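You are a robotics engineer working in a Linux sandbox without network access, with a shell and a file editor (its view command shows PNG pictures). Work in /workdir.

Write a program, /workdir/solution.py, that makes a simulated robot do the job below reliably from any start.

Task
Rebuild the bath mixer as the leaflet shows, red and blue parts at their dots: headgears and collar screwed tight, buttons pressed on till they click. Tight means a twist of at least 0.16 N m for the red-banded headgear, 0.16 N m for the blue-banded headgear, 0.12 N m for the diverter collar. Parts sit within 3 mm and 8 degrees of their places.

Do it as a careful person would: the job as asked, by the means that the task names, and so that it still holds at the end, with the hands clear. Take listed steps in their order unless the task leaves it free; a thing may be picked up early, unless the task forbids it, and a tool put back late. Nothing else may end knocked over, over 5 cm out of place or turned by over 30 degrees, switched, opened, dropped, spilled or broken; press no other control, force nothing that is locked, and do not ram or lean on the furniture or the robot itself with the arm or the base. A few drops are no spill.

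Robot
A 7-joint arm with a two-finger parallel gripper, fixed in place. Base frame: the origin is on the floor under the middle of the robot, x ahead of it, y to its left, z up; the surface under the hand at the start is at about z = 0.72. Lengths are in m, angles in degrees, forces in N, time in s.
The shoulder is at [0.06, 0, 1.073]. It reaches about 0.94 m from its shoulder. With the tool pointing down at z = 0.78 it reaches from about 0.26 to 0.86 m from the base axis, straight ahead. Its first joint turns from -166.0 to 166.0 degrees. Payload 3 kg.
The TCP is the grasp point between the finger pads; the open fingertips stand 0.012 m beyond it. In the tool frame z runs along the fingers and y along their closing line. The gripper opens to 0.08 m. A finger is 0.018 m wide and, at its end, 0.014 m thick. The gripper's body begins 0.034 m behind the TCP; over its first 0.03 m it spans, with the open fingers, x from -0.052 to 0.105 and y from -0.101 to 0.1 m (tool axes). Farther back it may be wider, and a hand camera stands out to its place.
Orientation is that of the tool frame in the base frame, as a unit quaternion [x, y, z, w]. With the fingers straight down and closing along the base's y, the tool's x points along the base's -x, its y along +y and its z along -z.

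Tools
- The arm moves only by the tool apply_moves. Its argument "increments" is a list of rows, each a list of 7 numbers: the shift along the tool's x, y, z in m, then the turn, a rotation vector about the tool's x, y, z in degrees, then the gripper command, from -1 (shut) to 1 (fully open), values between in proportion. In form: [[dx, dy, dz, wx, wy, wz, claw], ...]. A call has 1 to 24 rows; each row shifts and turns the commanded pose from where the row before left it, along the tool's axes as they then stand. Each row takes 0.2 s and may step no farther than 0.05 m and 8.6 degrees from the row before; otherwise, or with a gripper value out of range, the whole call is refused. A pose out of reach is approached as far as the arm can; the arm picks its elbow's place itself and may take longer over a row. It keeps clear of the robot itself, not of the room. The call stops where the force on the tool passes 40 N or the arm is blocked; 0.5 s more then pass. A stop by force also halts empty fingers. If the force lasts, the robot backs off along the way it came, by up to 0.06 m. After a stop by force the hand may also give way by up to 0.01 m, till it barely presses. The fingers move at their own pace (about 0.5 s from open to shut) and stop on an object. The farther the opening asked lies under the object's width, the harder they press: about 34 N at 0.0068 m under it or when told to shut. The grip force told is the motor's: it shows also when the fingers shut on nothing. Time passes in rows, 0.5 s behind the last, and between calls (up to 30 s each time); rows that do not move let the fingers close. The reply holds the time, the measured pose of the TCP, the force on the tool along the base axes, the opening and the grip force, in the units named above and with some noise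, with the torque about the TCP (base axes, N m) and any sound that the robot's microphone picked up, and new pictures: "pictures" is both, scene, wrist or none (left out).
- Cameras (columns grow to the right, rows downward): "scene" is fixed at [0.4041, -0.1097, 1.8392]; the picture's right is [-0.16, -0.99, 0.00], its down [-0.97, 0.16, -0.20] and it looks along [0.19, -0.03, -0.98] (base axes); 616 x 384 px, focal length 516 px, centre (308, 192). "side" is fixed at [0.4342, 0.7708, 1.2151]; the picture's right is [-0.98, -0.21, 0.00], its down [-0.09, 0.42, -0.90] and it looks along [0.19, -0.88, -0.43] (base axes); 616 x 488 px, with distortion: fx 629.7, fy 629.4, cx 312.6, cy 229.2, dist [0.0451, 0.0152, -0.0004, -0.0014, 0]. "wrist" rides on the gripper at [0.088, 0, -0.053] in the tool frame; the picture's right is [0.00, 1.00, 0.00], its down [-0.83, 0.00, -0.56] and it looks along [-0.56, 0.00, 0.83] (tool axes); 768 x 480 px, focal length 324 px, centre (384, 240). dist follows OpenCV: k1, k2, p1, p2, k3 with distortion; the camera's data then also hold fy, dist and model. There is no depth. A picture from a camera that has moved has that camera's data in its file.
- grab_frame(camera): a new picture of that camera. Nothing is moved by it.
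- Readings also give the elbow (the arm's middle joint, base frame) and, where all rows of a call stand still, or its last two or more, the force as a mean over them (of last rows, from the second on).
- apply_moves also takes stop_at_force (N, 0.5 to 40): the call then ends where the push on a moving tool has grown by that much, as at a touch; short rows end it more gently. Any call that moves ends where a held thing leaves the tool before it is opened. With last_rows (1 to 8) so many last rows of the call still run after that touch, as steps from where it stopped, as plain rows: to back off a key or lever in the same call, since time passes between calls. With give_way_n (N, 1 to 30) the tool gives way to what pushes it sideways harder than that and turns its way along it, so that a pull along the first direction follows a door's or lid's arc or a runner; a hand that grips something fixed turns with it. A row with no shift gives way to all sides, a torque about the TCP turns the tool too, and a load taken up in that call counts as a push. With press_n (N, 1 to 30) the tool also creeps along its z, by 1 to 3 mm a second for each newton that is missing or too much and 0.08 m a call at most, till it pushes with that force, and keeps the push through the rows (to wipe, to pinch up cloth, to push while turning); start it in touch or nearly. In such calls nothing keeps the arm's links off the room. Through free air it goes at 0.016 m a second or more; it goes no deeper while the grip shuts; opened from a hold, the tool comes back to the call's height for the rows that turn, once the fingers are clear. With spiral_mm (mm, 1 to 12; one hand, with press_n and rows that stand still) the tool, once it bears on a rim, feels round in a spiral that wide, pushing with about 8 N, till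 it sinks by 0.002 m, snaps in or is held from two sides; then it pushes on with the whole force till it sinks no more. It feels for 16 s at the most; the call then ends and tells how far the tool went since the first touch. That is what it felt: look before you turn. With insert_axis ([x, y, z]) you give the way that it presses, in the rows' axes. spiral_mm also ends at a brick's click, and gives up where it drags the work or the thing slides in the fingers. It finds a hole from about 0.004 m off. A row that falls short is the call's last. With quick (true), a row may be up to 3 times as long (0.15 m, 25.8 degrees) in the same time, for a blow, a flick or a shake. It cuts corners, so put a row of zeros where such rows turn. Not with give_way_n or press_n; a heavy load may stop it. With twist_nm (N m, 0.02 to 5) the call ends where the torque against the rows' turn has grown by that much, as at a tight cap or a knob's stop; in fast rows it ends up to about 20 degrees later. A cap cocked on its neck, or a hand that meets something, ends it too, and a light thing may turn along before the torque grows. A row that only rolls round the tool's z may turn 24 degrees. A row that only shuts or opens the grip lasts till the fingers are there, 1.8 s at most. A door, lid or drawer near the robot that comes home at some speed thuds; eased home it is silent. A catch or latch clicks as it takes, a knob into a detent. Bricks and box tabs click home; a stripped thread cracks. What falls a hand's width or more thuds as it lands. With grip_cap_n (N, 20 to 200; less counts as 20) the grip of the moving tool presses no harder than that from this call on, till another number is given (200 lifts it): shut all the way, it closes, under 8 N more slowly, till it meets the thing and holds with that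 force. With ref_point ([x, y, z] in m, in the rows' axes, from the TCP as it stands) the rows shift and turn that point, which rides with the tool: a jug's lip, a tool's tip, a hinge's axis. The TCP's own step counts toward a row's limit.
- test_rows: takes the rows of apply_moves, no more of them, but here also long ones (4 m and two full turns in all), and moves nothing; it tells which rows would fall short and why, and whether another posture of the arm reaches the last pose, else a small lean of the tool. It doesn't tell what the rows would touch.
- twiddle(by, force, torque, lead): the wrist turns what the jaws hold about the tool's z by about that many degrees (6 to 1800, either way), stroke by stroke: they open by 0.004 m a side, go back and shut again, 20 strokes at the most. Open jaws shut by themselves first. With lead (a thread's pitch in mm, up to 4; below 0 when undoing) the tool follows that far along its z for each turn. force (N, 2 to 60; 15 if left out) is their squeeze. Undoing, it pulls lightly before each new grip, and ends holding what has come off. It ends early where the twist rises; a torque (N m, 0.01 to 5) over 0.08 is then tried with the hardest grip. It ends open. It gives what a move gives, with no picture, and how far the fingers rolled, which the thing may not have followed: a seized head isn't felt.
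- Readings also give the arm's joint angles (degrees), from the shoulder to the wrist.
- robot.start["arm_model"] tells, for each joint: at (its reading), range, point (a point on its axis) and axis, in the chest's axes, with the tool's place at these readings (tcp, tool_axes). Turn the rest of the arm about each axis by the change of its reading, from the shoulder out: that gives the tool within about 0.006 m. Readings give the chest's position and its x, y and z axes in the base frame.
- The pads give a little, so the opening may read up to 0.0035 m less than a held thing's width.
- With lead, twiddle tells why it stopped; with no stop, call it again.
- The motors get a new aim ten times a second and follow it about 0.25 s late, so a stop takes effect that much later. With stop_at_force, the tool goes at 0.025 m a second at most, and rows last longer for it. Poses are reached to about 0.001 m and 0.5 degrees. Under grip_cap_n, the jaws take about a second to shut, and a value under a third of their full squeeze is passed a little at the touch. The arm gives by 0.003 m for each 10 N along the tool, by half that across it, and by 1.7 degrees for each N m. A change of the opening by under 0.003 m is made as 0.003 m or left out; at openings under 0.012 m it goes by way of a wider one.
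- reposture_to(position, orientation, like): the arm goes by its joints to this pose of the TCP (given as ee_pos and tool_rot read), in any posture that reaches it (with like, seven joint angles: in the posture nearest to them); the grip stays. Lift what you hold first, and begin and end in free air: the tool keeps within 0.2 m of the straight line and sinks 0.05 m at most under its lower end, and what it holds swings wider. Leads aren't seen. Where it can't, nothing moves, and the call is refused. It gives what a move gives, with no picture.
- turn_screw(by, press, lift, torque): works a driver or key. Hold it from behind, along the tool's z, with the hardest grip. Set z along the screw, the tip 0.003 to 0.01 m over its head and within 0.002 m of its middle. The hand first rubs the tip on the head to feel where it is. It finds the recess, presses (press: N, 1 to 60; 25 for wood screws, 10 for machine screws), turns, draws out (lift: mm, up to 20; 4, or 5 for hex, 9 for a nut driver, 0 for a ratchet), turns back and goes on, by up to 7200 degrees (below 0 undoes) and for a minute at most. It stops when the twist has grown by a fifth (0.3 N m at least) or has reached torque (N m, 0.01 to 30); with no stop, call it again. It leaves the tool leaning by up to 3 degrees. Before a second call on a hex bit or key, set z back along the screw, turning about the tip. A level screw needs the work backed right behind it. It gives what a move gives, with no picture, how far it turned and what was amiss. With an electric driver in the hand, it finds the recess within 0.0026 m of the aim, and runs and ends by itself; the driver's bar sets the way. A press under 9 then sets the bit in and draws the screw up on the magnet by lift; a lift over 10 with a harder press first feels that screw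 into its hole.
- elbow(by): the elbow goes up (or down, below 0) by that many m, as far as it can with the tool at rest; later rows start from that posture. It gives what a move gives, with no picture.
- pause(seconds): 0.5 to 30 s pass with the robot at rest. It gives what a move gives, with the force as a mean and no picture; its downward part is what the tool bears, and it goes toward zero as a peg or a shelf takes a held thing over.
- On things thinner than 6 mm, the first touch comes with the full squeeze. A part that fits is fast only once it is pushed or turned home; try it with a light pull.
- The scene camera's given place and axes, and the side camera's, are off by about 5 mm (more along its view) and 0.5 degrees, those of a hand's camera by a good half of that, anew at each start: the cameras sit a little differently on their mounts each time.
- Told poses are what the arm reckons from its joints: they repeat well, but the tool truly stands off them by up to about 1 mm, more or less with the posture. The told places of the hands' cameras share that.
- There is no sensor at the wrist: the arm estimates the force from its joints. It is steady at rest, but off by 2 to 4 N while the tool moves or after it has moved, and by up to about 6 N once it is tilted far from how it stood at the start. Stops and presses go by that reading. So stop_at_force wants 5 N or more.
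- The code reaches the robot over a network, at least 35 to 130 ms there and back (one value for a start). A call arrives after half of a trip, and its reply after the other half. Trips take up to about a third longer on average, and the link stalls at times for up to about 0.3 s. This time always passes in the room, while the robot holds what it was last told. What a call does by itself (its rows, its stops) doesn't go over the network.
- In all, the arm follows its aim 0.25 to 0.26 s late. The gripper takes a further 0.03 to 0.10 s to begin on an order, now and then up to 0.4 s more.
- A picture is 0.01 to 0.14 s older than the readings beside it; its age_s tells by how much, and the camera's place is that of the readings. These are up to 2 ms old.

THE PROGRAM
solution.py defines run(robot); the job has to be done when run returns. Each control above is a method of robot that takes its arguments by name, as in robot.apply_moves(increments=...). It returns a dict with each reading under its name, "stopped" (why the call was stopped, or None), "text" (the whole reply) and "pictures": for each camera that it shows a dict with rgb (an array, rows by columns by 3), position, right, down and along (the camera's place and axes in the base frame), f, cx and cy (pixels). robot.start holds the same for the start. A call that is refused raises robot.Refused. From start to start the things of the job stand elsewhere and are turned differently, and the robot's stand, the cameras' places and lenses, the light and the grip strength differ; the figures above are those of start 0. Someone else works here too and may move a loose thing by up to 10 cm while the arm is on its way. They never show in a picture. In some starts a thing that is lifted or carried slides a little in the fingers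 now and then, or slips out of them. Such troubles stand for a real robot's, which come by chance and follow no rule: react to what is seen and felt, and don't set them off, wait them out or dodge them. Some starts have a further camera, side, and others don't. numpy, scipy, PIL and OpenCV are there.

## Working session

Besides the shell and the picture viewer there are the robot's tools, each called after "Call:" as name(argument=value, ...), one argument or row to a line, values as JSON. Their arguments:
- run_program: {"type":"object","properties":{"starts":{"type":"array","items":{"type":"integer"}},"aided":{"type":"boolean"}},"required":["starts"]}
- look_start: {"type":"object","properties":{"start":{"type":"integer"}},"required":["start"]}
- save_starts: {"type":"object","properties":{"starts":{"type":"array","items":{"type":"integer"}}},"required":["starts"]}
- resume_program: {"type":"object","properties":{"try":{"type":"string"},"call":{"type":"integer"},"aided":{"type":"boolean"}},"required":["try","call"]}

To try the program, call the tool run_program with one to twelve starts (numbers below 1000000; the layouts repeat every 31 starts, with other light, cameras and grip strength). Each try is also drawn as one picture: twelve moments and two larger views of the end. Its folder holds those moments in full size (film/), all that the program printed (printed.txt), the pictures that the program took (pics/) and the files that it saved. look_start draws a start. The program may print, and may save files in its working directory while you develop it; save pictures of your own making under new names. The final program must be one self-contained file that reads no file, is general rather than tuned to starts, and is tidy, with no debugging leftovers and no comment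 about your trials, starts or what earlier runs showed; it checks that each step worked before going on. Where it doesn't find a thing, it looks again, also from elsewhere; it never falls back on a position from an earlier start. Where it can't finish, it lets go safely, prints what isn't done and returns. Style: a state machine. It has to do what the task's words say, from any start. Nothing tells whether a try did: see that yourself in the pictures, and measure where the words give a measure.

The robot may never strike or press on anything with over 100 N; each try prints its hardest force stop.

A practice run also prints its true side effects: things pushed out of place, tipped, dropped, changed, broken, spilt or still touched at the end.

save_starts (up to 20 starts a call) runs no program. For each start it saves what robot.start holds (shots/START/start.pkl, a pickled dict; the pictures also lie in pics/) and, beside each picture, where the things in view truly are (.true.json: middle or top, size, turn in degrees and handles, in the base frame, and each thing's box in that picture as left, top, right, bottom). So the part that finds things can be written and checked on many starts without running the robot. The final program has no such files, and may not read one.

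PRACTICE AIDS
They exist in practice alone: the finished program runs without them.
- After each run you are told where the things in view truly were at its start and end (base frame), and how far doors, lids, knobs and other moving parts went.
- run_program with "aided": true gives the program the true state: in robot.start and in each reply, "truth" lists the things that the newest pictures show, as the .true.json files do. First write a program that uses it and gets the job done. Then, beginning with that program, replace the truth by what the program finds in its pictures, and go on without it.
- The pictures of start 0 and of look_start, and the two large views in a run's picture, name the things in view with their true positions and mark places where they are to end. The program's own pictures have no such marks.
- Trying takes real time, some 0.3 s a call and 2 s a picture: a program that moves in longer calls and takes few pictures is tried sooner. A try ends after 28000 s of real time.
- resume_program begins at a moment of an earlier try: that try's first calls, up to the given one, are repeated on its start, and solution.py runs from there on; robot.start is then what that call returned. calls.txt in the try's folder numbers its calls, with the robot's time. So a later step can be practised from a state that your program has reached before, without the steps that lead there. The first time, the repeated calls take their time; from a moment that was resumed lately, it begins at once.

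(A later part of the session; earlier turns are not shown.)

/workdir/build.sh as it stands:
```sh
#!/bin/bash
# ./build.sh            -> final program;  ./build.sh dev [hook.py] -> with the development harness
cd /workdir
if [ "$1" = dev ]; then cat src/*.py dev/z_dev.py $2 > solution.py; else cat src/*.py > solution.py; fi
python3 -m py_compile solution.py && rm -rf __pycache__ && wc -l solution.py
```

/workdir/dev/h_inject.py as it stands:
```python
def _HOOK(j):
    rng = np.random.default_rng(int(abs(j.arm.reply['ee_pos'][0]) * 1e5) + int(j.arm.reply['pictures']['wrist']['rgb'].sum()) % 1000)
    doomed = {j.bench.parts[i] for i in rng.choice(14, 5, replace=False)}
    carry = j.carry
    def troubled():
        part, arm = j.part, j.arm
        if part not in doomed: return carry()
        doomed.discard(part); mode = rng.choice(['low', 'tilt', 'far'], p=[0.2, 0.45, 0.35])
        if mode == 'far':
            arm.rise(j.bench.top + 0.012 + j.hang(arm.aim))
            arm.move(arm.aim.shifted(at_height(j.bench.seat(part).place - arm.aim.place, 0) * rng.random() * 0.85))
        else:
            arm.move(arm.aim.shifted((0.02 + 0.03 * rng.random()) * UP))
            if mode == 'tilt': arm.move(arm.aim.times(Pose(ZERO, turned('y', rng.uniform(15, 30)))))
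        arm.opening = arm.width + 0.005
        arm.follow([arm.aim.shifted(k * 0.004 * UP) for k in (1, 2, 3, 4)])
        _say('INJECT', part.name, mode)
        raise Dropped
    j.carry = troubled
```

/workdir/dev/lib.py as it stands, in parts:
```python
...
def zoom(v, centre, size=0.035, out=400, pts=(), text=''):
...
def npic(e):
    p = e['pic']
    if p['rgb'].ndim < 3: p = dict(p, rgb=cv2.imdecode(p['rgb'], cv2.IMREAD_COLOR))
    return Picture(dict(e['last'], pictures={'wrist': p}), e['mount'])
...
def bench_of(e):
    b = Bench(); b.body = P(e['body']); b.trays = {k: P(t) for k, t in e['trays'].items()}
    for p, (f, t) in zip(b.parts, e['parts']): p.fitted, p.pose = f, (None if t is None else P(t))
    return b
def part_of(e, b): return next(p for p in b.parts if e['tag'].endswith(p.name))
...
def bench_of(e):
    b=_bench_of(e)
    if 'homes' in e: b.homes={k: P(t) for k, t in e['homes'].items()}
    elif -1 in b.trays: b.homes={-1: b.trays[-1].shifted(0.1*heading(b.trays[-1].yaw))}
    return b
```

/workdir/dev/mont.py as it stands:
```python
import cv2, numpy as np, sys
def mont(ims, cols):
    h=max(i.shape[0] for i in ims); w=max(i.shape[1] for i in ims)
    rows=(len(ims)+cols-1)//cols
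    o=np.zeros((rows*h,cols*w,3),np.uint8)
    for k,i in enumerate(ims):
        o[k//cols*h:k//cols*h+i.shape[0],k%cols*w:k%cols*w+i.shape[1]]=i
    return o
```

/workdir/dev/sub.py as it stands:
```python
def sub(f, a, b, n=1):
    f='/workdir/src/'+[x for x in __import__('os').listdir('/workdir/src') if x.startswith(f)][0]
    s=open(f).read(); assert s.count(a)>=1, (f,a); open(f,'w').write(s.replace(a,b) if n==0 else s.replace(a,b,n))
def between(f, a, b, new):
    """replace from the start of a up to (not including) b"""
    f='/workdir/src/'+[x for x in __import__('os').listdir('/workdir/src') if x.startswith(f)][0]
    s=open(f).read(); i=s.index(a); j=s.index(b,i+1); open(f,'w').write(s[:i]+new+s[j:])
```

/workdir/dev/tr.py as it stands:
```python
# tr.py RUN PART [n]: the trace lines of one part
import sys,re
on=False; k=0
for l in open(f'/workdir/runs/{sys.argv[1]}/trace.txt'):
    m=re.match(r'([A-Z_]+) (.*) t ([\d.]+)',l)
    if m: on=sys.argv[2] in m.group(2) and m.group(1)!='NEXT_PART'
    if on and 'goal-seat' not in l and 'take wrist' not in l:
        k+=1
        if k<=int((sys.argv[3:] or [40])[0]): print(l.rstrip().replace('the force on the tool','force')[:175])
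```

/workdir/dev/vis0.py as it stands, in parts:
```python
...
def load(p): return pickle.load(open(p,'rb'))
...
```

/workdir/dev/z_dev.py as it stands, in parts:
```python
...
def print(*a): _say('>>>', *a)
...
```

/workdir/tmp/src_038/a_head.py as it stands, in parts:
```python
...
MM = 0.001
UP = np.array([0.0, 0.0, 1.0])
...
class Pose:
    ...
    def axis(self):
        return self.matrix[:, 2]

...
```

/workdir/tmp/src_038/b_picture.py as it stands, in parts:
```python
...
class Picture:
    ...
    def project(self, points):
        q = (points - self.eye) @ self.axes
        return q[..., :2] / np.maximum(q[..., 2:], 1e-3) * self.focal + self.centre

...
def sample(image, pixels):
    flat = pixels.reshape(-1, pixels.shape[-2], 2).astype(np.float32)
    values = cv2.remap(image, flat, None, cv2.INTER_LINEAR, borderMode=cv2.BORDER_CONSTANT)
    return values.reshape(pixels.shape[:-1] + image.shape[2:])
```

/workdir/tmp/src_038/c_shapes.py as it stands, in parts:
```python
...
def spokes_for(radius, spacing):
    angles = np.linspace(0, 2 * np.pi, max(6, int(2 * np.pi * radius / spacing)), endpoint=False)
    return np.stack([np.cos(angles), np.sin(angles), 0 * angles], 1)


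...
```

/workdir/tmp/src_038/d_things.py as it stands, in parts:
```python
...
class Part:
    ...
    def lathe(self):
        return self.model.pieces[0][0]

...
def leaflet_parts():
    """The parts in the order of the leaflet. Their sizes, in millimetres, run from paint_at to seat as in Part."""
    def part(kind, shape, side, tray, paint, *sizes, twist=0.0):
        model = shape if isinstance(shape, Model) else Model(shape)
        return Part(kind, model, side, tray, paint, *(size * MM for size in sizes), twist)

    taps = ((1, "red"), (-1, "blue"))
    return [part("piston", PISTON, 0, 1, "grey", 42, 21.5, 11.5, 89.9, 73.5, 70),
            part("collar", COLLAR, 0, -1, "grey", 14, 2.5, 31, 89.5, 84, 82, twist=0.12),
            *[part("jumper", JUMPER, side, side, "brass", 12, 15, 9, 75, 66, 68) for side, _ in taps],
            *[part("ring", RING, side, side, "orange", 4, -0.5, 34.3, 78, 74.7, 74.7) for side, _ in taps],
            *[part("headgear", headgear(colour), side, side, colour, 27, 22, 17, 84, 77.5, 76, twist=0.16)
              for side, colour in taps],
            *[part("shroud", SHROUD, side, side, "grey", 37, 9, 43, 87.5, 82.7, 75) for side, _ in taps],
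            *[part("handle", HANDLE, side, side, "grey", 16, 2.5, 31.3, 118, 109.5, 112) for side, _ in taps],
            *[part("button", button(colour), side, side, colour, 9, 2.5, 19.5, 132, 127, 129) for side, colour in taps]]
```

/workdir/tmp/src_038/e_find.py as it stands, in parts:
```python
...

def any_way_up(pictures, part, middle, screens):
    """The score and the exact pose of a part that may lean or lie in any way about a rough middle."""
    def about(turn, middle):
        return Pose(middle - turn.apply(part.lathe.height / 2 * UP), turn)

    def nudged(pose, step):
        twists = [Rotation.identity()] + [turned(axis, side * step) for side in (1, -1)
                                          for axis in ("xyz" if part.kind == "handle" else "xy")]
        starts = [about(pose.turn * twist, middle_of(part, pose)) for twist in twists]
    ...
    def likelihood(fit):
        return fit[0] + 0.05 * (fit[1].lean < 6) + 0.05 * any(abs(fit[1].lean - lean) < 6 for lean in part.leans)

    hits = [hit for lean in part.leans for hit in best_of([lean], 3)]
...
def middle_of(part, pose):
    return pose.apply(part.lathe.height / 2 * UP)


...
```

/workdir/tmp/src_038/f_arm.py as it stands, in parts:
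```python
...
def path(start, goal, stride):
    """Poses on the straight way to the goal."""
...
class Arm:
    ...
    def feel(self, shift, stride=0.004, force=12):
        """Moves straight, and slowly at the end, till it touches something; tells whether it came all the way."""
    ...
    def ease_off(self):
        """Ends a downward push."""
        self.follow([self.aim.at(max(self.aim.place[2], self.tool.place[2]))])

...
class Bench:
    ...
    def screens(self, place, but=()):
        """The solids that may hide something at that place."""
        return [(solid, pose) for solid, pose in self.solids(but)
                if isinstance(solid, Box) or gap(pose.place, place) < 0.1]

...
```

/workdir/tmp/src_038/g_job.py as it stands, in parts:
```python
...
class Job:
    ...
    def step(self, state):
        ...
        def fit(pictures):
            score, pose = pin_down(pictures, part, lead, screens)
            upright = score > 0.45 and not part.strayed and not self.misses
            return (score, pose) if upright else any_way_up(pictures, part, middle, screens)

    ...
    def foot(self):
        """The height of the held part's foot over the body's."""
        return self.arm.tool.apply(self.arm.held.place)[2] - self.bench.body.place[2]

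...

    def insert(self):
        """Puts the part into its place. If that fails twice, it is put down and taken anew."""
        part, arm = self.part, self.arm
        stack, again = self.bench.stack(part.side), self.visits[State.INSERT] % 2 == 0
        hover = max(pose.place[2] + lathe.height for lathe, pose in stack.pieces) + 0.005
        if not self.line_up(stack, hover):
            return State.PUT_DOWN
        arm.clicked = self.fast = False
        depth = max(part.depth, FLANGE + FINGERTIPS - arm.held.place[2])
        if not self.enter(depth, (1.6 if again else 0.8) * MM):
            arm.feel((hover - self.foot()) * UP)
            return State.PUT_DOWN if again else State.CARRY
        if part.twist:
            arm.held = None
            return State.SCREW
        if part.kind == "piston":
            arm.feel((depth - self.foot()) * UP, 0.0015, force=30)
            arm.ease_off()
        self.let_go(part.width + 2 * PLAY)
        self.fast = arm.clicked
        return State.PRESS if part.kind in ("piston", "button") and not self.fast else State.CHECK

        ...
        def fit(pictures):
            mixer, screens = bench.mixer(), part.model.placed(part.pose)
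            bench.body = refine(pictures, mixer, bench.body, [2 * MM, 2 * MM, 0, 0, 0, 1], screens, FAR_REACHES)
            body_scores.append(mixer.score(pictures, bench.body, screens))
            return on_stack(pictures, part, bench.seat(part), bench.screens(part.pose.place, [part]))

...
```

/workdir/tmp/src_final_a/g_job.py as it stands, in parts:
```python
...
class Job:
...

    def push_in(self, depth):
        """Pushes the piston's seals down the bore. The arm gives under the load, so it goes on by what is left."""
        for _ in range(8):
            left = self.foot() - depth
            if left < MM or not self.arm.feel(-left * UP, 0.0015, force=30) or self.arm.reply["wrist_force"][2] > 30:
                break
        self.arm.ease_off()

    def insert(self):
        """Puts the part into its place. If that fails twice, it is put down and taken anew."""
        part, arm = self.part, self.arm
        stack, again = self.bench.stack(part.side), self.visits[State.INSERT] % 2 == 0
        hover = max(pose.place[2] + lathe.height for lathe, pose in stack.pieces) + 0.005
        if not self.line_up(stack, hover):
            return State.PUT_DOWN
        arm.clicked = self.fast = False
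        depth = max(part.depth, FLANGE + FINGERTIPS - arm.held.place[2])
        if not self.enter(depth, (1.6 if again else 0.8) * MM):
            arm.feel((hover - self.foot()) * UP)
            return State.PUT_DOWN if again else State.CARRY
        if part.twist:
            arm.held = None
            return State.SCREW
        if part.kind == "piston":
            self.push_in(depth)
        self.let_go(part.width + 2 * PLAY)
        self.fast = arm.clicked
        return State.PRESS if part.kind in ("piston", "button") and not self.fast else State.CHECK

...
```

```bash
cd /workdir && ./py - <<'EOF'
from sub import *
sub('g','''            arm.feel((depth - self.foot()) * UP, 0.0015, force=30)
            arm.ease_off()
''','''            self.push_in(depth)
''')
sub('g','''    def insert(self):
''','''    def push_in(self, depth):
        """Pushes the piston's seals down the bore. The arm gives under the load, so it closes in step by step."""
        arm = self.arm
        for _ in range(7):
            left = self.foot() - depth
            if left < MM or not arm.feel(-0.7 * left * UP, 0.0015, force=30) or arm.reply["wrist_force"][2] > 30:
                break
        arm.ease_off()

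    def insert(self):
''')
sub('d','42, 21.5, 11.5, 89.9, 73.5, 70)','42, 21.5, 11.5, 89.9, 75, 70)')
EOF
./py - <<'EOF'
from lib import *
B=pickle.load(open('tmp/buttons.pkl','rb'))
print(len(B)); print(B[0][2])
tiles=[]
for run,i,t,es in B:
    if t['tilt']>150 and (run!='039_start53' or len([1 for x in tiles])<100):
        print(run,i,t['name'],t['tilt'],t['centre'])
sel=[b for b in B if b[2]['tilt']>150]
seen=set(); out=[]
for b in sel:
    k=(b[0],b[2]['name'])
    if k in seen: continue
    seen.add(k); out.append(b)
ups=[b for b in B if b[2]['tilt']<10][::11]
for run,i,t,es in out+ups:
    for e in es[:3]:
        tiles.append(zoom(npic(e),t['centre'],0.016,200,text=f"{run} {t['tilt']}"))
rows=[np.hstack(tiles[k:k+6]) for k in range(0,len(tiles)-5,6)]
cv2.imwrite('tmp/btn.png',np.vstack(rows))
EOF
```

```text
75
{'name': 'red tap button', 'centre': [0.714, 0.198, 0.73], 'size': [0.02, 0.02, 0.012], 'yaw': -90.0, 'tilt': 0, 'foot_top_z': [0.724, 0.736]}
029_start4 187 blue tap button 180 [0.73, 0.308, 0.73]
029_start4 192 blue tap button 180 [0.316, 0.332, 0.726]
029_start7 175 red tap button 180 [0.727, 0.138, 0.73]
039_start46 212 red tap button 180 [0.723, 0.238, 0.73]
039_start53 180 red tap button 180 [0.617, 0.25, 0.73]
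039_start53 189 red tap button 180 [0.392, -0.047, 0.726]
039_start53 216 red tap button 180 [0.39, -0.048, 0.726]
039_start53 225 red tap button 180 [0.39, -0.048, 0.726]
039_start53 234 red tap button 180 [0.392, -0.049, 0.726]
039_start53 252 red tap button 180 [0.391, -0.047, 0.726]
039_start53 261 red tap button 180 [0.39, -0.048, 0.726]
039_start53 279 red tap button 180 [0.391, -0.048, 0.726]
```

View /workdir/tmp/btn.png

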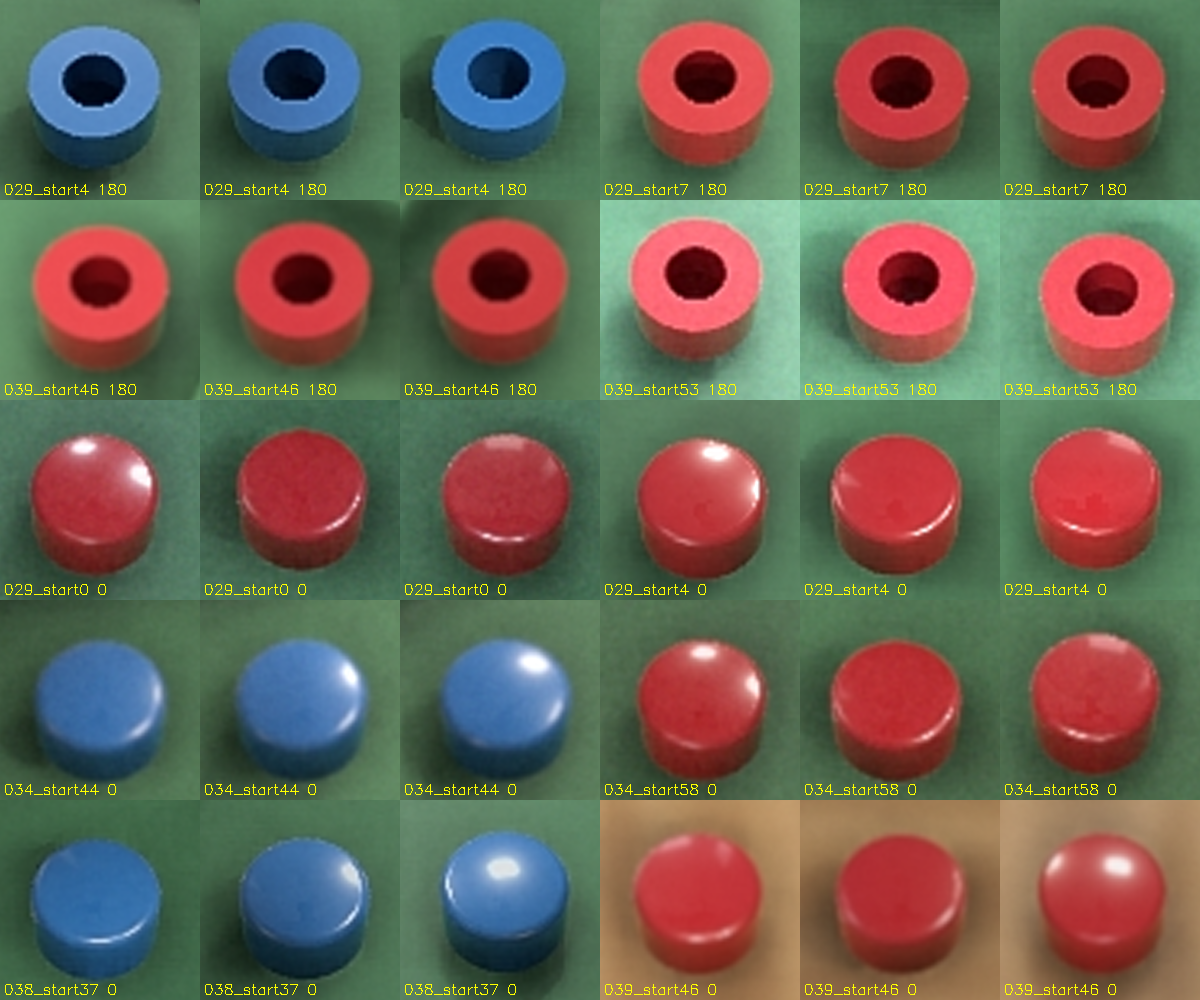

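```bash
cd /workdir && ./py - <<'EOF'
from lib import *
B=pickle.load(open('tmp/buttons.pkl','rb'))
def ratio(pictures, top):
    def light(picture, radius):
        return np.median(sample(picture.smooth, picture.project(top + radius * spokes_for(radius, MM))).max(-1))
    return np.median([light(p,0.002)/light(p,0.007) for p in pictures])
res={}
rng=np.random.default_rng(0)
for run,i,t,es in B:
    ps=[npic(e) for e in es]
    top=np.array(t['centre'])+0.006*UP
    k=0 if t['tilt']<20 else 180 if t['tilt']>160 else 90
    res.setdefault(k,[]).extend(ratio(ps,top+rng.normal(0,0.7*MM,3)) for _ in range(5))
for k,v in res.items(): print(k,len(v),np.min(v).round(2),np.median(v).round(2),np.max(v).round(2))
EOF
```

```text
0 315 0.99 1.02 1.11
180 60 0.19 0.27 0.42
```

```bash
cd /workdir && ./py - <<'EOF'
from sub import *
sub('e','''def any_way_up(''','''def hole_on_top(pictures, part, pose):
    """Whether a button's upper face is much darker in the middle than farther out, as its underside is."""
    top = middle_of(part, pose) + part.lathe.height / 2 * UP

    def light(picture, radius):
        return np.median(sample(picture.smooth, picture.project(top + radius * spokes_for(radius, MM))).max(-1))

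    return np.median([light(picture, 0.002) - 0.7 * light(picture, 0.007) for picture in pictures]) < 0


def any_way_up(''')
sub('e','''        return fit[0] + 0.05 * (fit[1].lean < 6) + 0.05 * any(abs(fit[1].lean - lean) < 6 for lean in part.leans)
''','''        score, pose = fit
        if part.kind == "button" and abs(pose.axis[2]) > 0.85 and hole_on_top(pictures, part, pose) != (pose.lean > 90):
            return -1.0
        return score + 0.05 * (pose.lean < 6) + 0.05 * any(abs(pose.lean - lean) < 6 for lean in part.leans)
''')
EOF
awk 'length>120' src/*.py
cat > tmp/tb.py <<'EOF'
import sys; sys.path.insert(0,'/workdir/dev')
from lib import *
from multiprocessing import Pool
B=pickle.load(open('tmp/buttons.pkl','rb'))
def f(k):
    run,i,t,es=B[k]; b=bench_of(es[0]); part=part_of(es[0],b); ps=[npic(e) for e in es]
    m=np.array(t['centre'])+[0.002,-0.001,0]
    s,p=any_way_up(ps,part,m,b.screens(m,[part]))
    return run,i,t['tilt'],round(s,2),round(p.lean),np.round((middle_of(part,p)-t['centre'])*1000,1)
ks=[k for k,b in enumerate(B) if b[2]['tilt']>20]+[k for k,b in enumerate(B) if b[2]['tilt']<=20][::4]
with Pool(4) as P_:
    for r in P_.map(f,ks): print(*r)
EOF
OMP_NUM_THREADS=1 timeout 550 python3 tmp/tb.py
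```

```text
029_start4 187 180 0.87 179 [0.2 1.1 0.7]
029_start4 192 180 0.81 179 [0.2 0.3 0.8]
029_start7 175 180 0.87 179 [-0.4 -0.3  0.8]
039_start46 212 180 0.77 179 [ 0.4 -0.6  0.9]
039_start53 180 180 0.72 180 [ 1.4 -1.   0. ]
039_start53 189 180 0.69 179 [ 0.  -0.6 -0.1]
039_start53 216 180 0.69 180 [ 0.4 -0.1 -0.1]
039_start53 225 180 0.71 179 [ 0.7 -0.3  0. ]
039_start53 234 180 0.67 179 [ 0.3 -0.2  0. ]
039_start53 252 180 0.69 180 [ 0.5 -1.1  0.2]
039_start53 261 180 0.67 179 [ 0.8 -0.1  0.1]
039_start53 279 180 0.71 179 [ 0.7  0.  -0.1]
029_start0 201 0 0.87 0 [ 0.9  0.2 -0.3]
029_start12 222 0 0.86 1 [ 0.2 -1.  -0.9]
029_start17 187 0 0.83 0 [-0.7  0.2  0.3]
029_start4 202 0 0.88 1 [ 0.3  0.7 -0.3]
034_start32 155 0 0.85 1 [-1.1 -0.  -0.4]
034_start42 156 0 0.81 2 [ 0.1 -1.4  0.4]
034_start45 159 0 0.83 1 [-0.5 -0.1 -0.5]
034_start55 147 0 0.88 0 [-0.1 -0.8  0. ]
034_start57 168 0 0.83 0 [-0.2  0.7 -0.5]
038_start118 212 0 0.82 0 [ 0.1 -0.8  0.4]
038_start35 225 0 0.83 0 [-0.6  0.4 -0.4]
038_start37 206 0 0.82 1 [-0.4 -0.9 -0.3]
038_start40 197 0 0.86 1 [-0.5 -0.6 -0.5]
039_start43 218 0 0.89 0 [-0.3  1.4 -0.8]
039_start47 183 0 0.89 0 [-0.1  0.5 -0.2]
039_start49 201 0 0.89 0 [ 1.6  0.2 -0.2]
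```

```bash
cd /workdir && ./build.sh dev dev/h_inject.py
```

```text
1852 solution.py
```

Call:
run_program(
  starts=[53,41,118,14,46,54,59,60],
  aided=true,
)

```text
start 53: the program ran to its end; ended at 2796 s after 1431 calls; force stops 0; side effects: none; picture: runs/040_start53/film.png
truly, at the start (base frame, m): bath mixer body middle [0.609, -0.048, 0.766], turned -90.0 degrees; tap jumper middle [0.58, 0.32, 0.737], turned -90.0 degrees; fibre sealing ring middle [0.58, 0.2, 0.734], turned -90.0 degrees; bell shroud middle [0.65, 0.2, 0.742], turned -90.0 degrees; crosshead handle middle [0.708, 0.318, 0.732], turned -45.0 degrees; tap jumper middle [0.58, -0.26, 0.737], turned -90.0 degrees; fibre sealing ring middle [0.58, -0.38, 0.734], turned -90.0 degrees; bell shroud middle [0.656, -0.348, 0.742], turned 67.0 degrees; crosshead handle middle [0.708, -0.262, 0.732], turned -45.0 degrees; diverter piston middle [0.716, 0.188, 0.747], turned -90.0 degrees; red-banded headgear middle [0.64, 0.32, 0.754], turned -90.0 degrees; red tap button middle [0.714, 0.248, 0.73], turned -90.0 degrees; blue-banded headgear middle [0.64, -0.26, 0.754], turned -90.0 degrees; blue tap button middle [0.714, -0.332, 0.73], turned -90.0 degrees; diverter collar middle [0.716, -0.392, 0.731], turned -90.0 degrees; cold tap tray middle [0.648, -0.32, 0.728], turned -90.0 degrees
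truly, at the end (base frame, m): bath mixer body middle [0.609, -0.049, 0.766], turned -90.0 degrees; tap jumper middle [0.639, 0.041, 0.802], turned -120.0 degrees; fibre sealing ring middle [0.639, 0.041, 0.797], turned -110.0 degrees; bell shroud middle [0.639, 0.04, 0.813], turned -110.0 degrees; crosshead handle middle [0.639, 0.04, 0.84], turned 90.0 degrees; tap jumper middle [0.64, -0.139, 0.802], turned -70.0 degrees; fibre sealing ring middle [0.64, -0.139, 0.797], turned -70.0 degrees; bell shroud middle [0.64, -0.139, 0.813], turned 93.0 degrees; crosshead handle middle [0.639, -0.14, 0.84], turned -89.0 degrees; diverter piston middle [0.64, -0.049, 0.813], turned -119.0 degrees; red-banded headgear middle [0.639, 0.041, 0.826], turned -94.0 degrees; red tap button middle [0.64, 0.041, 0.856], turned -110.0 degrees; blue-banded headgear middle [0.639, -0.139, 0.826], turned -104.0 degrees; blue tap button middle [0.639, -0.139, 0.856], turned -85.0 degrees; diverter collar middle [0.639, -0.049, 0.809], turned -28.0 degrees; cold tap tray middle [0.647, -0.32, 0.728], turned -93.0 degrees
settle rms [0.3 0.3 0.3] | >>> The mixer is rebuilt. t=2796.3 real=3136 cpu=686 MEASURE_BODY:1 SURVEY:16 MEASURE:43 PICK:34 CARRY:21 INSERT:16 PRESS:3 SEARCH:18 SCREW:3 TIGHTEN:3 PUT_DOWN:4 SLIDE:2 RETURN_TRAYS:2

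start 41: the program ran to its end; ended at 1630 s after 982 calls; force stops 0; side effects: none; picture: runs/040_start41/film.png
truly, at the start (base frame, m): bath mixer body middle [0.595, 0.426, 0.766], turned -41.0 degrees; tap jumper middle [0.29, 0.601, 0.737], turned -45.0 degrees; fibre sealing ring middle [0.375, 0.516, 0.734], turned -45.0 degrees; bell shroud middle [0.424, 0.566, 0.742], turned -45.0 degrees; crosshead handle middle [0.382, 0.69, 0.732], turned 0.0 degrees; tap jumper middle [0.7, 0.191, 0.737], turned -45.0 degrees; fibre sealing ring middle [0.785, 0.106, 0.734], turned -45.0 degrees; bell shroud middle [0.834, 0.155, 0.742], turned -45.0 degrees; crosshead handle middle [0.792, 0.28, 0.732], turned 0.0 degrees; diverter piston middle [0.48, 0.604, 0.747], turned -45.0 degrees; red-banded headgear middle [0.332, 0.643, 0.754], turned -45.0 degrees; red tap button middle [0.436, 0.645, 0.73], turned -45.0 degrees; blue-banded headgear middle [0.743, 0.233, 0.754], turned -45.0 degrees; blue tap button middle [0.875, 0.242, 0.73], turned 71.0 degrees; diverter collar middle [0.89, 0.194, 0.731], turned -45.0 degrees
truly, at the end (base frame, m): bath mixer body middle [0.594, 0.426, 0.766], turned -40.0 degrees; tap jumper middle [0.545, 0.508, 0.802], turned -65.0 degrees; fibre sealing ring middle [0.545, 0.507, 0.797], turned -108.0 degrees; bell shroud middle [0.545, 0.507, 0.813], turned -55.0 degrees; crosshead handle middle [0.545, 0.507, 0.84], turned 49.0 degrees; tap jumper middle [0.682, 0.391, 0.802], turned -25.0 degrees; fibre sealing ring middle [0.683, 0.391, 0.797], turned -25.0 degrees; bell shroud middle [0.682, 0.391, 0.813], turned -26.0 degrees; crosshead handle middle [0.682, 0.391, 0.84], turned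 140.0 degrees; diverter piston middle [0.614, 0.45, 0.813], turned -76.0 degrees; red-banded headgear middle [0.545, 0.507, 0.826], turned -37.0 degrees; red tap button middle [0.545, 0.507, 0.855], turned -55.0 degrees; blue-banded headgear middle [0.682, 0.391, 0.826], turned 0.0 degrees; blue tap button middle [0.682, 0.391, 0.855], turned 65.0 degrees; diverter collar middle [0.614, 0.449, 0.809], turned -46.0 degrees; cold tap tray middle [0.79, 0.196, 0.728], turned -45.0 degrees
settle rms [0.3 0.4 0.3] | >>> The mixer is rebuilt. t=1630.4 real=1700 cpu=163 MEASURE_BODY:1 SURVEY:17 MEASURE:22 PICK:21 CARRY:19 PRESS:3 PULL_TRAY:1 SCREW:3 TIGHTEN:3 SEARCH:5 SLIDE:2 RETURN_TRAYS:2

start 118: the program ran to its end; ended at 1706 s after 1043 calls; force stops 0; side effects: none; picture: runs/040_start118/film.png
truly, at the start (base frame, m): bath mixer body middle [0.503, 0.453, 0.766], turned -48.0 degrees; tap jumper middle [0.219, 0.672, 0.737], turned -45.0 degrees; fibre sealing ring middle [0.304, 0.587, 0.734], turned -45.0 degrees; bell shroud middle [0.343, 0.664, 0.742], turned -152.0 degrees; crosshead handle middle [0.311, 0.761, 0.732], turned 0.0 degrees; tap jumper middle [0.629, 0.261, 0.737], turned -45.0 degrees; fibre sealing ring middle [0.714, 0.177, 0.734], turned -45.0 degrees; bell shroud middle [0.756, 0.234, 0.742], turned 172.0 degrees; crosshead handle middle [0.721, 0.351, 0.732], turned 0.0 degrees; diverter piston middle [0.409, 0.674, 0.747], turned -45.0 degrees; red-banded headgear middle [0.262, 0.714, 0.754], turned -45.0 degrees; red tap button middle [0.365, 0.716, 0.73], turned -45.0 degrees; blue-banded headgear middle [0.672, 0.304, 0.754], turned -45.0 degrees; blue tap button middle [0.775, 0.305, 0.73], turned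 -45.0 degrees; diverter collar middle [0.819, 0.264, 0.731], turned -45.0 degrees
truly, at the end (base frame, m): bath mixer body middle [0.503, 0.454, 0.766], turned -48.0 degrees; tap jumper middle [0.466, 0.542, 0.802], turned -73.0 degrees; fibre sealing ring middle [0.466, 0.542, 0.797], turned -63.0 degrees; bell shroud middle [0.466, 0.542, 0.813], turned -169.0 degrees; crosshead handle middle [0.466, 0.542, 0.84], turned 42.0 degrees; tap jumper middle [0.585, 0.408, 0.802], turned -6.0 degrees; fibre sealing ring middle [0.586, 0.408, 0.797], turned -13.0 degrees; bell shroud middle [0.586, 0.408, 0.813], turned -166.0 degrees; crosshead handle middle [0.586, 0.408, 0.84], turned -49.0 degrees; diverter piston middle [0.526, 0.475, 0.813], turned -51.0 degrees; red-banded headgear middle [0.466, 0.542, 0.826], turned -56.0 degrees; red tap button middle [0.466, 0.542, 0.855], turned -61.0 degrees; blue-banded headgear middle [0.586, 0.408, 0.826], turned -10.0 degrees; blue tap button middle [0.586, 0.408, 0.855], turned -24.0 degrees; diverter collar middle [0.526, 0.475, 0.809], turned 28.0 degrees; cold tap tray middle [0.717, 0.265, 0.728], turned -45.0 degrees
settle rms [0.3 0.3 0.3] | >>> The mixer is rebuilt. t=1706.2 real=1787 cpu=187 MEASURE_BODY:1 SURVEY:16 MEASURE:24 PICK:22 CARRY:19 PRESS:3 PULL_TRAY:2 SEARCH:6 SCREW:3 TIGHTEN:3 PUT_DOWN:2 RETURN_TRAYS:3

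start 14: the program ran to its end; ended at 1918 s after 964 calls; force stops 0; side effects: none; picture: runs/040_start14/film.png
truly, at the start (base frame, m): bath mixer body middle [0.546, 0.486, 0.766], turned -44.0 degrees; tap jumper middle [0.219, 0.672, 0.737], turned -45.0 degrees; fibre sealing ring middle [0.304, 0.587, 0.734], turned -45.0 degrees; bell shroud middle [0.354, 0.636, 0.742], turned -45.0 degrees; crosshead handle middle [0.311, 0.761, 0.732], turned 0.0 degrees; tap jumper middle [0.629, 0.262, 0.737], turned -45.0 degrees; fibre sealing ring middle [0.714, 0.177, 0.734], turned -45.0 degrees; bell shroud middle [0.754, 0.247, 0.742], turned 131.0 degrees; crosshead handle middle [0.721, 0.351, 0.732], turned 0.0 degrees; diverter piston middle [0.409, 0.675, 0.747], turned -45.0 degrees; red-banded headgear middle [0.262, 0.714, 0.754], turned -45.0 degrees; red tap button middle [0.365, 0.716, 0.73], turned -45.0 degrees; blue-banded headgear middle [0.672, 0.304, 0.754], turned -45.0 degrees; blue tap button middle [0.785, 0.296, 0.73], turned -25.0 degrees; diverter collar middle [0.819, 0.264, 0.731], turned -45.0 degrees; hot tap tray middle [0.31, 0.677, 0.728], turned -45.0 degrees
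truly, at the end (base frame, m): bath mixer body middle [0.546, 0.486, 0.766], turned -44.0 degrees; tap jumper middle [0.502, 0.57, 0.802], turned -78.0 degrees; fibre sealing ring middle [0.502, 0.57, 0.797], turned -58.0 degrees; bell shroud middle [0.501, 0.57, 0.813], turned -58.0 degrees; crosshead handle middle [0.311, 0.761, 0.732], turned 0.0 degrees; tap jumper middle [0.632, 0.446, 0.802], turned 170.0 degrees; fibre sealing ring middle [0.632, 0.446, 0.797], turned -18.0 degrees; bell shroud middle [0.763, 0.284, 0.744], turned 166.0 degrees; crosshead handle middle [0.72, 0.349, 0.732], turned 0.0 degrees; diverter piston middle [0.567, 0.508, 0.813], turned -57.0 degrees; red-banded headgear middle [0.502, 0.57, 0.826], turned -130.0 degrees; red tap button middle [0.365, 0.716, 0.73], turned -45.0 degrees; blue-banded headgear middle [0.632, 0.446, 0.826], turned -69.0 degrees; blue tap button middle [0.787, 0.3, 0.73], turned -29.0 degrees; diverter collar middle [0.567, 0.508, 0.809], turned 32.0 degrees; cold tap tray middle [0.719, 0.266, 0.728], turned -45.0 degrees
settle rms [0.3 0.3 0.3] | >>> Not done: cold shroud, hot handle, cold handle, hot button, cold button. t=1917.8 real=2096 cpu=503 MEASURE_BODY:1 SURVEY:11 MEASURE:41 PICK:17 CARRY:13 INSERT:9 PRESS:1 CHECK:9 PULL_TRAY:1 SCREW:3 TIGHTEN:3 SEARCH:13 PUT_DOWN:3 GIVE_UP:1 RETURN_TRAYS:2

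start 46: the program ran to its end; ended at 2660 s after 1390 calls; force stops 0; side effects: none; picture: runs/040_start46/film.png
truly, at the start (base frame, m): bath mixer body middle [0.684, 0.008, 0.766], turned -96.0 degrees; tap jumper middle [0.592, 0.395, 0.737], turned -99.0 degrees; fibre sealing ring middle [0.572, 0.276, 0.734], turned -99.0 degrees; bell shroud middle [0.641, 0.265, 0.742], turned -99.0 degrees; crosshead handle middle [0.735, 0.371, 0.732], turned 102.0 degrees; tap jumper middle [0.58, -0.21, 0.737], turned -90.0 degrees; fibre sealing ring middle [0.58, -0.33, 0.734], turned -90.0 degrees; bell shroud middle [0.65, -0.33, 0.742], turned -90.0 degrees; crosshead handle middle [0.708, -0.212, 0.732], turned -45.0 degrees; diverter piston middle [0.705, 0.243, 0.747], turned -99.0 degrees; red-banded headgear middle [0.651, 0.385, 0.754], turned -99.0 degrees; red tap button middle [0.711, 0.281, 0.73], turned -13.0 degrees; blue-banded headgear middle [0.64, -0.21, 0.754], turned -90.0 degrees; blue tap button middle [0.72, -0.291, 0.73], turned -36.0 degrees; diverter collar middle [0.716, -0.342, 0.731], turned -90.0 degrees; hot tap tray middle [0.649, 0.325, 0.728], turned -99.0 degrees
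truly, at the end (base frame, m): bath mixer body middle [0.685, 0.007, 0.766], turned -96.0 degrees; tap jumper middle [0.724, 0.094, 0.802], turned -129.0 degrees; fibre sealing ring middle [0.724, 0.093, 0.797], turned -126.0 degrees; bell shroud middle [0.724, 0.093, 0.813], turned -62.0 degrees; crosshead handle middle [0.724, 0.093, 0.84], turned 175.0 degrees; tap jumper middle [0.707, -0.086, 0.802], turned -78.0 degrees; fibre sealing ring middle [0.707, -0.086, 0.797], turned -65.0 degrees; bell shroud middle [0.706, -0.086, 0.813], turned -65.0 degrees; crosshead handle middle [0.707, -0.086, 0.84], turned -95.0 degrees; diverter piston middle [0.715, 0.003, 0.813], turned -118.0 degrees; red-banded headgear middle [0.724, 0.093, 0.826], turned 155.0 degrees; red tap button middle [0.724, 0.093, 0.856], turned -99.0 degrees; blue-banded headgear middle [0.706, -0.086, 0.826], turned -45.0 degrees; blue tap button middle [0.706, -0.086, 0.856], turned -112.0 degrees; diverter collar middle [0.715, 0.004, 0.809], turned 70.0 degrees; cold tap tray middle [0.648, -0.27, 0.728], turned -90.0 degrees
settle rms [0.3 0.3 0.3] | >>> The mixer is rebuilt. t=2660.1 real=2725 cpu=417 MEASURE_BODY:1 SURVEY:16 MEASURE:36 PICK:33 CARRY:20 INSERT:15 PRESS:2 CHECK:15 SCREW:4 TIGHTEN:4 UNSCREW:1 SEARCH:7 PUT_DOWN:11 SLIDE:2 RETURN_TRAYS:1

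start 54: the program ran to its end; ended at 753 s after 315 calls; force stops 0; side effects: none; picture: runs/040_start54/film.png
truly, at the start (base frame, m): bath mixer body middle [0.456, 0.491, 0.766], turned -37.0 degrees; tap jumper middle [0.184, 0.707, 0.737], turned -45.0 degrees; fibre sealing ring middle [0.269, 0.622, 0.734], turned -45.0 degrees; bell shroud middle [0.245, 0.677, 0.742], turned -37.0 degrees; crosshead handle middle [0.276, 0.796, 0.732], turned 0.0 degrees; tap jumper middle [0.594, 0.297, 0.737], turned -45.0 degrees; fibre sealing ring middle [0.679, 0.212, 0.734], turned -45.0 degrees; bell shroud middle [0.728, 0.262, 0.742], turned -45.0 degrees; crosshead handle middle [0.686, 0.386, 0.732], turned 0.0 degrees; diverter piston middle [0.373, 0.71, 0.747], turned -45.0 degrees; red-banded headgear middle [0.226, 0.75, 0.754], turned -45.0 degrees; red tap button middle [0.351, 0.77, 0.73], turned -61.0 degrees; blue-banded headgear middle [0.636, 0.339, 0.754], turned -45.0 degrees; blue tap button middle [0.74, 0.341, 0.73], turned -45.0 degrees; diverter collar middle [0.783, 0.3, 0.731], turned -45.0 degrees
truly, at the end (base frame, m): bath mixer body middle [0.456, 0.491, 0.766], turned -37.0 degrees; tap jumper middle [0.183, 0.701, 0.737], turned -43.0 degrees; fibre sealing ring middle [0.272, 0.619, 0.734], turned -44.0 degrees; bell shroud middle [0.245, 0.673, 0.742], turned -36.0 degrees; crosshead handle middle [0.274, 0.793, 0.732], turned 1.0 degrees; tap jumper middle [0.594, 0.297, 0.737], turned -45.0 degrees; fibre sealing ring middle [0.679, 0.212, 0.734], turned -45.0 degrees; bell shroud middle [0.728, 0.262, 0.742], turned -45.0 degrees; crosshead handle middle [0.686, 0.386, 0.732], turned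 0.0 degrees; diverter piston middle [0.416, 0.639, 0.728], turned -7.0 degrees; red-banded headgear middle [0.225, 0.744, 0.754], turned -44.0 degrees; red tap button middle [0.35, 0.768, 0.73], turned -59.0 degrees; blue-banded headgear middle [0.636, 0.339, 0.754], turned -45.0 degrees; blue tap button middle [0.74, 0.341, 0.73], turned -45.0 degrees; diverter collar middle [0.783, 0.3, 0.731], turned -45.0 degrees; hot tap tray middle [0.274, 0.709, 0.728], turned -43.0 degrees
 | >>> Not done: diverter piston, diverter collar, hot jumper, cold jumper, hot ring, cold ring, hot headgear, cold headgear, hot shroud, cold shroud, hot handle, cold handle, hot button, cold button. t=752.5 real=813 cpu=290 MEASURE_BODY:1 SURVEY:3 MEASURE:24 PICK:10 CARRY:2 SEARCH:15 SLIDE:2 GIVE_UP:1 RETURN_TRAYS:2

start 59: the program ran to its end; ended at 1769 s after 1078 calls; force stops 0; side effects: none; picture: runs/040_start59/film.png
truly, at the start (base frame, m): bath mixer body middle [0.652, -0.018, 0.766], turned -91.0 degrees; tap jumper middle [0.58, 0.32, 0.737], turned -90.0 degrees; fibre sealing ring middle [0.58, 0.2, 0.734], turned -90.0 degrees; bell shroud middle [0.65, 0.2, 0.742], turned -90.0 degrees; crosshead handle middle [0.708, 0.318, 0.732], turned -45.0 degrees; tap jumper middle [0.58, -0.26, 0.737], turned -90.0 degrees; fibre sealing ring middle [0.58, -0.38, 0.734], turned -90.0 degrees; bell shroud middle [0.65, -0.38, 0.742], turned -90.0 degrees; crosshead handle middle [0.708, -0.262, 0.732], turned -45.0 degrees; diverter piston middle [0.716, 0.188, 0.747], turned -90.0 degrees; red-banded headgear middle [0.64, 0.32, 0.754], turned -90.0 degrees; red tap button middle [0.714, 0.248, 0.73], turned -90.0 degrees; blue-banded headgear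 middle [0.64, -0.26, 0.754], turned -90.0 degrees; blue tap button middle [0.714, -0.332, 0.73], turned -90.0 degrees; diverter collar middle [0.716, -0.392, 0.731], turned -90.0 degrees; cold tap tray middle [0.648, -0.32, 0.728], turned -90.0 degrees
truly, at the end (base frame, m): bath mixer body middle [0.653, -0.019, 0.766], turned -91.0 degrees; tap jumper middle [0.686, 0.071, 0.802], turned -115.0 degrees; fibre sealing ring middle [0.685, 0.071, 0.797], turned -101.0 degrees; bell shroud middle [0.685, 0.071, 0.813], turned -100.0 degrees; crosshead handle middle [0.685, 0.07, 0.84], turned 1.0 degrees; tap jumper middle [0.682, -0.109, 0.802], turned -81.0 degrees; fibre sealing ring middle [0.682, -0.109, 0.797], turned -57.0 degrees; bell shroud middle [0.682, -0.109, 0.813], turned -74.0 degrees; crosshead handle middle [0.682, -0.109, 0.84], turned -91.0 degrees; diverter piston middle [0.684, -0.019, 0.813], turned -109.0 degrees; red-banded headgear middle [0.685, 0.071, 0.826], turned -82.0 degrees; red tap button middle [0.685, 0.071, 0.855], turned -12.0 degrees; blue-banded headgear middle [0.682, -0.109, 0.826], turned -52.0 degrees; blue tap button middle [0.714, -0.332, 0.73], turned -90.0 degrees; diverter collar middle [0.683, -0.019, 0.809], turned -45.0 degrees; cold tap tray middle [0.648, -0.32, 0.728], turned -90.0 degrees
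settle rms [0.3 0.3 0.3] | >>> Not done: hot button, cold button. t=1769.4 real=1776 cpu=166 MEASURE_BODY:25 SURVEY:13 MEASURE:20 PICK:20 CARRY:18 SEARCH:5 INSERT:13 PRESS:1 CHECK:13 SCREW:3 TIGHTEN:3 PUT_DOWN:2 GIVE_UP:1 RETURN_TRAYS:1

start 60: the program ran to its end; ended at 1858 s after 1049 calls; force stops 0; side effects: none; picture: runs/040_start60/film.png
truly, at the start (base frame, m): bath mixer body middle [0.67, -0.031, 0.766], turned -88.0 degrees; tap jumper middle [0.598, 0.332, 0.737], turned -95.0 degrees; fibre sealing ring middle [0.587, 0.212, 0.734], turned -95.0 degrees; bell shroud middle [0.657, 0.206, 0.742], turned -95.0 degrees; crosshead handle middle [0.725, 0.318, 0.732], turned -50.0 degrees; tap jumper middle [0.58, -0.26, 0.737], turned -90.0 degrees; fibre sealing ring middle [0.58, -0.38, 0.734], turned -90.0 degrees; bell shroud middle [0.65, -0.38, 0.742], turned -90.0 degrees; crosshead handle middle [0.708, -0.262, 0.732], turned -45.0 degrees; diverter piston middle [0.721, 0.188, 0.747], turned -95.0 degrees; red-banded headgear middle [0.657, 0.326, 0.754], turned -95.0 degrees; red tap button middle [0.725, 0.248, 0.73], turned -95.0 degrees; blue-banded headgear middle [0.64, -0.26, 0.754], turned -90.0 degrees; blue tap button middle [0.714, -0.332, 0.73], turned -90.0 degrees; diverter collar middle [0.716, -0.392, 0.731], turned -90.0 degrees; cold tap tray middle [0.648, -0.32, 0.728], turned -90.0 degrees
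truly, at the end (base frame, m): bath mixer body middle [0.669, -0.03, 0.766], turned -88.0 degrees; tap jumper middle [0.697, 0.06, 0.802], turned -123.0 degrees; fibre sealing ring middle [0.696, 0.061, 0.797], turned -113.0 degrees; bell shroud middle [0.696, 0.06, 0.813], turned -113.0 degrees; crosshead handle middle [0.696, 0.06, 0.84], turned 3.0 degrees; tap jumper middle [0.703, -0.119, 0.802], turned -68.0 degrees; fibre sealing ring middle [0.703, -0.12, 0.797], turned -68.0 degrees; bell shroud middle [0.703, -0.119, 0.813], turned 138.0 degrees; crosshead handle middle [0.703, -0.119, 0.84], turned -89.0 degrees; diverter piston middle [0.7, -0.029, 0.813], turned -124.0 degrees; red-banded headgear middle [0.697, 0.061, 0.826], turned 159.0 degrees; red tap button middle [0.697, 0.061, 0.855], turned -113.0 degrees; blue-banded headgear middle [0.703, -0.119, 0.826], turned -47.0 degrees; blue tap button middle [0.703, -0.119, 0.855], turned -68.0 degrees; diverter collar middle [0.7, -0.029, 0.809], turned -16.0 degrees; cold tap tray middle [0.648, -0.32, 0.728], turned -90.0 degrees
settle rms [0.2 0.3 0.3] | >>> The mixer is rebuilt. t=1858.2 real=1920 cpu=248 MEASURE_BODY:1 MEASURE:26 PICK:25 CARRY:19 SEARCH:6 PRESS:3 SCREW:3 TIGHTEN:3 PUT_DOWN:5 RETURN_TRAYS:1
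```

```bash
cd /workdir; python3 dev/tr.py 040_start59 "hot button" 40; grep -n "body " runs/040_start59/trace.txt | head -3; cat dev/v.py
```

```text
SURVEY hot button t 1278.9
    leads #176 ['err [-0.5 -0.5  0. ] tilt 0 yaw -90.0 lean 0']
MEASURE hot button t 1285.0
    pin #179 0.87 z 3.1 lean 0.0 yaw 1.0 err [ 0.2  0.1 -0.9] tilt 0 yaw -90.0
PICK hot button t 1294.8
    grip wrist -1 tilt 0 open 36 cost 0.0 room 17.7
    gripped [ 0.3 -0.  14.7] w 18.9 g 31.6
CARRY hot button t 1312.6
INJECT hot button tilt
>>> The hot button slipped out of the fingers.
SEARCH hot button t 1317.5
    leads #182 ['err [-0.3  0.  -1.8] tilt 90 yaw -57.0 lean 90']
MEASURE hot button t 1319.5
    pin #185 0.60 z 13.5 lean 90.0 yaw 31.0 err [-0.6 -0.5 -0.5] tilt 90 yaw -57.0
    any #185 0.60 z 13.3 lean 87.6 yaw 31.2 err [-0.4 -0.4 -0.5] tilt 90 yaw -57.0
PICK hot button t 1329.7
    grip wrist 9 tilt 0 open 36 cost 15.0 room 38.5
    gripped [ 7.8 -0.1  6.1] w 19.1 g 32.0
PUT_DOWN hot button t 1358.2
    down tilt 3 lean 90 [18.5, 19.9, -14.3, 154.4, 12.4, 6.8, -95.0
MEASURE hot button t 1375.2
    pin #190 0.49 z 10.4 lean 90.4 yaw -4.1 err [ 1.  -0.8  0.3] tilt 90 yaw -1.0
    any #190 0.56 z 10.3 lean 90.0 yaw 42.1 err [ 0.9 -0.7  0.3] tilt 90 yaw -1.0
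PICK hot button t 1384.9
    grip wrist 88 tilt 55 open 36 cost 3.9 room 23.5
    gripped [ 2.  -0.4 15.3] w 19.1 g 31.8
PUT_DOWN hot button t 1416.9
    down tilt 25 lean 10 [79.8, -72.3, -116.2, 144.5, -76.1, 45.1, -60.2
MEASURE hot button t 1433.8
    pin #195 0.63 z -0.0 lean 10.2 yaw -1.2 err [ 0.8 -1.1 -0.1] tilt 0 yaw -22.0
    any #195 0.77 z 0.3 lean 0.0 yaw 1.0 err [ 0.8 -1.4  0.3] tilt 0 yaw -22.0
PICK hot button t 1444.3
    grip wrist 2 tilt 0 open 36 cost 0.0 room 70.9
    gripped [-0.1 -0.  13.8] w 18.7 g 32.1
CARRY hot button t 1468.3
    held #198 0.58 [-0.1 -0.  13.8] lean 0.2 w 18.6 err [ 0.6 -0.4  1.8] tilt 0 yaw -13.0
INSERT hot button t 1473.6
    held #199 0.56 [-0.1 -0.  13.8] lean 0.2 w 18.6 err [ 1.7 -0.7  1.4] tilt 0 yaw -13.0
    stop in row 17: force c snap F [-2.7, 0.5, 1.8] T -0.07 wrist 3 w 18.6 z 0.8636 foot 129.9
CHECK hot button t 1487.7
3:    body [683.4 -18.3 719.9] -0.9 mount [-1.8 -2.1 -3.7 -2.1  0.6  1. ]
376:    body [685.1 -19.9 720. ] -1.1 mount [-1.8 -2.1 -3.7 -2.1  0.6  1. ]
378:    body [685.1 -20.1 720. ] -1.1 mount [-1.8 -2.1 -3.7 -2.1  0.6  1. ]
# v.py RUN n n n ... [-f]: pictures of a harness log; zoomed on the TCP with the held model, or whole (-f)
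from lib import *
L=newlog(sys.argv[1]); ims=[]; full='-f' in sys.argv
for n in [int(a) for a in sys.argv[2:] if a.isdigit()]:
    e=L[n]; v=npic(e)
    if full: im=np.ascontiguousarray(v.rgb[:,:,::-1]); cv2.putText(im,e['tag'],(4,470),0,.6,(0,255,255),1); ims.append(im); continue
    b=bench_of(e); p=part_of(e,b); pose=v.tool.times(P(e['held'])) if e['held'] else p.pose
    ims.append(zoom(v,middle_of(p,pose),0.04,out=380,pts=[] if '-n' in sys.argv else [(p.model.contour(v,pose,spacing=.002)[0],(255,0,255))],text=e['tag']))
cv2.imwrite('tmp/m1.png',mont(ims,2 if full else 4))
```

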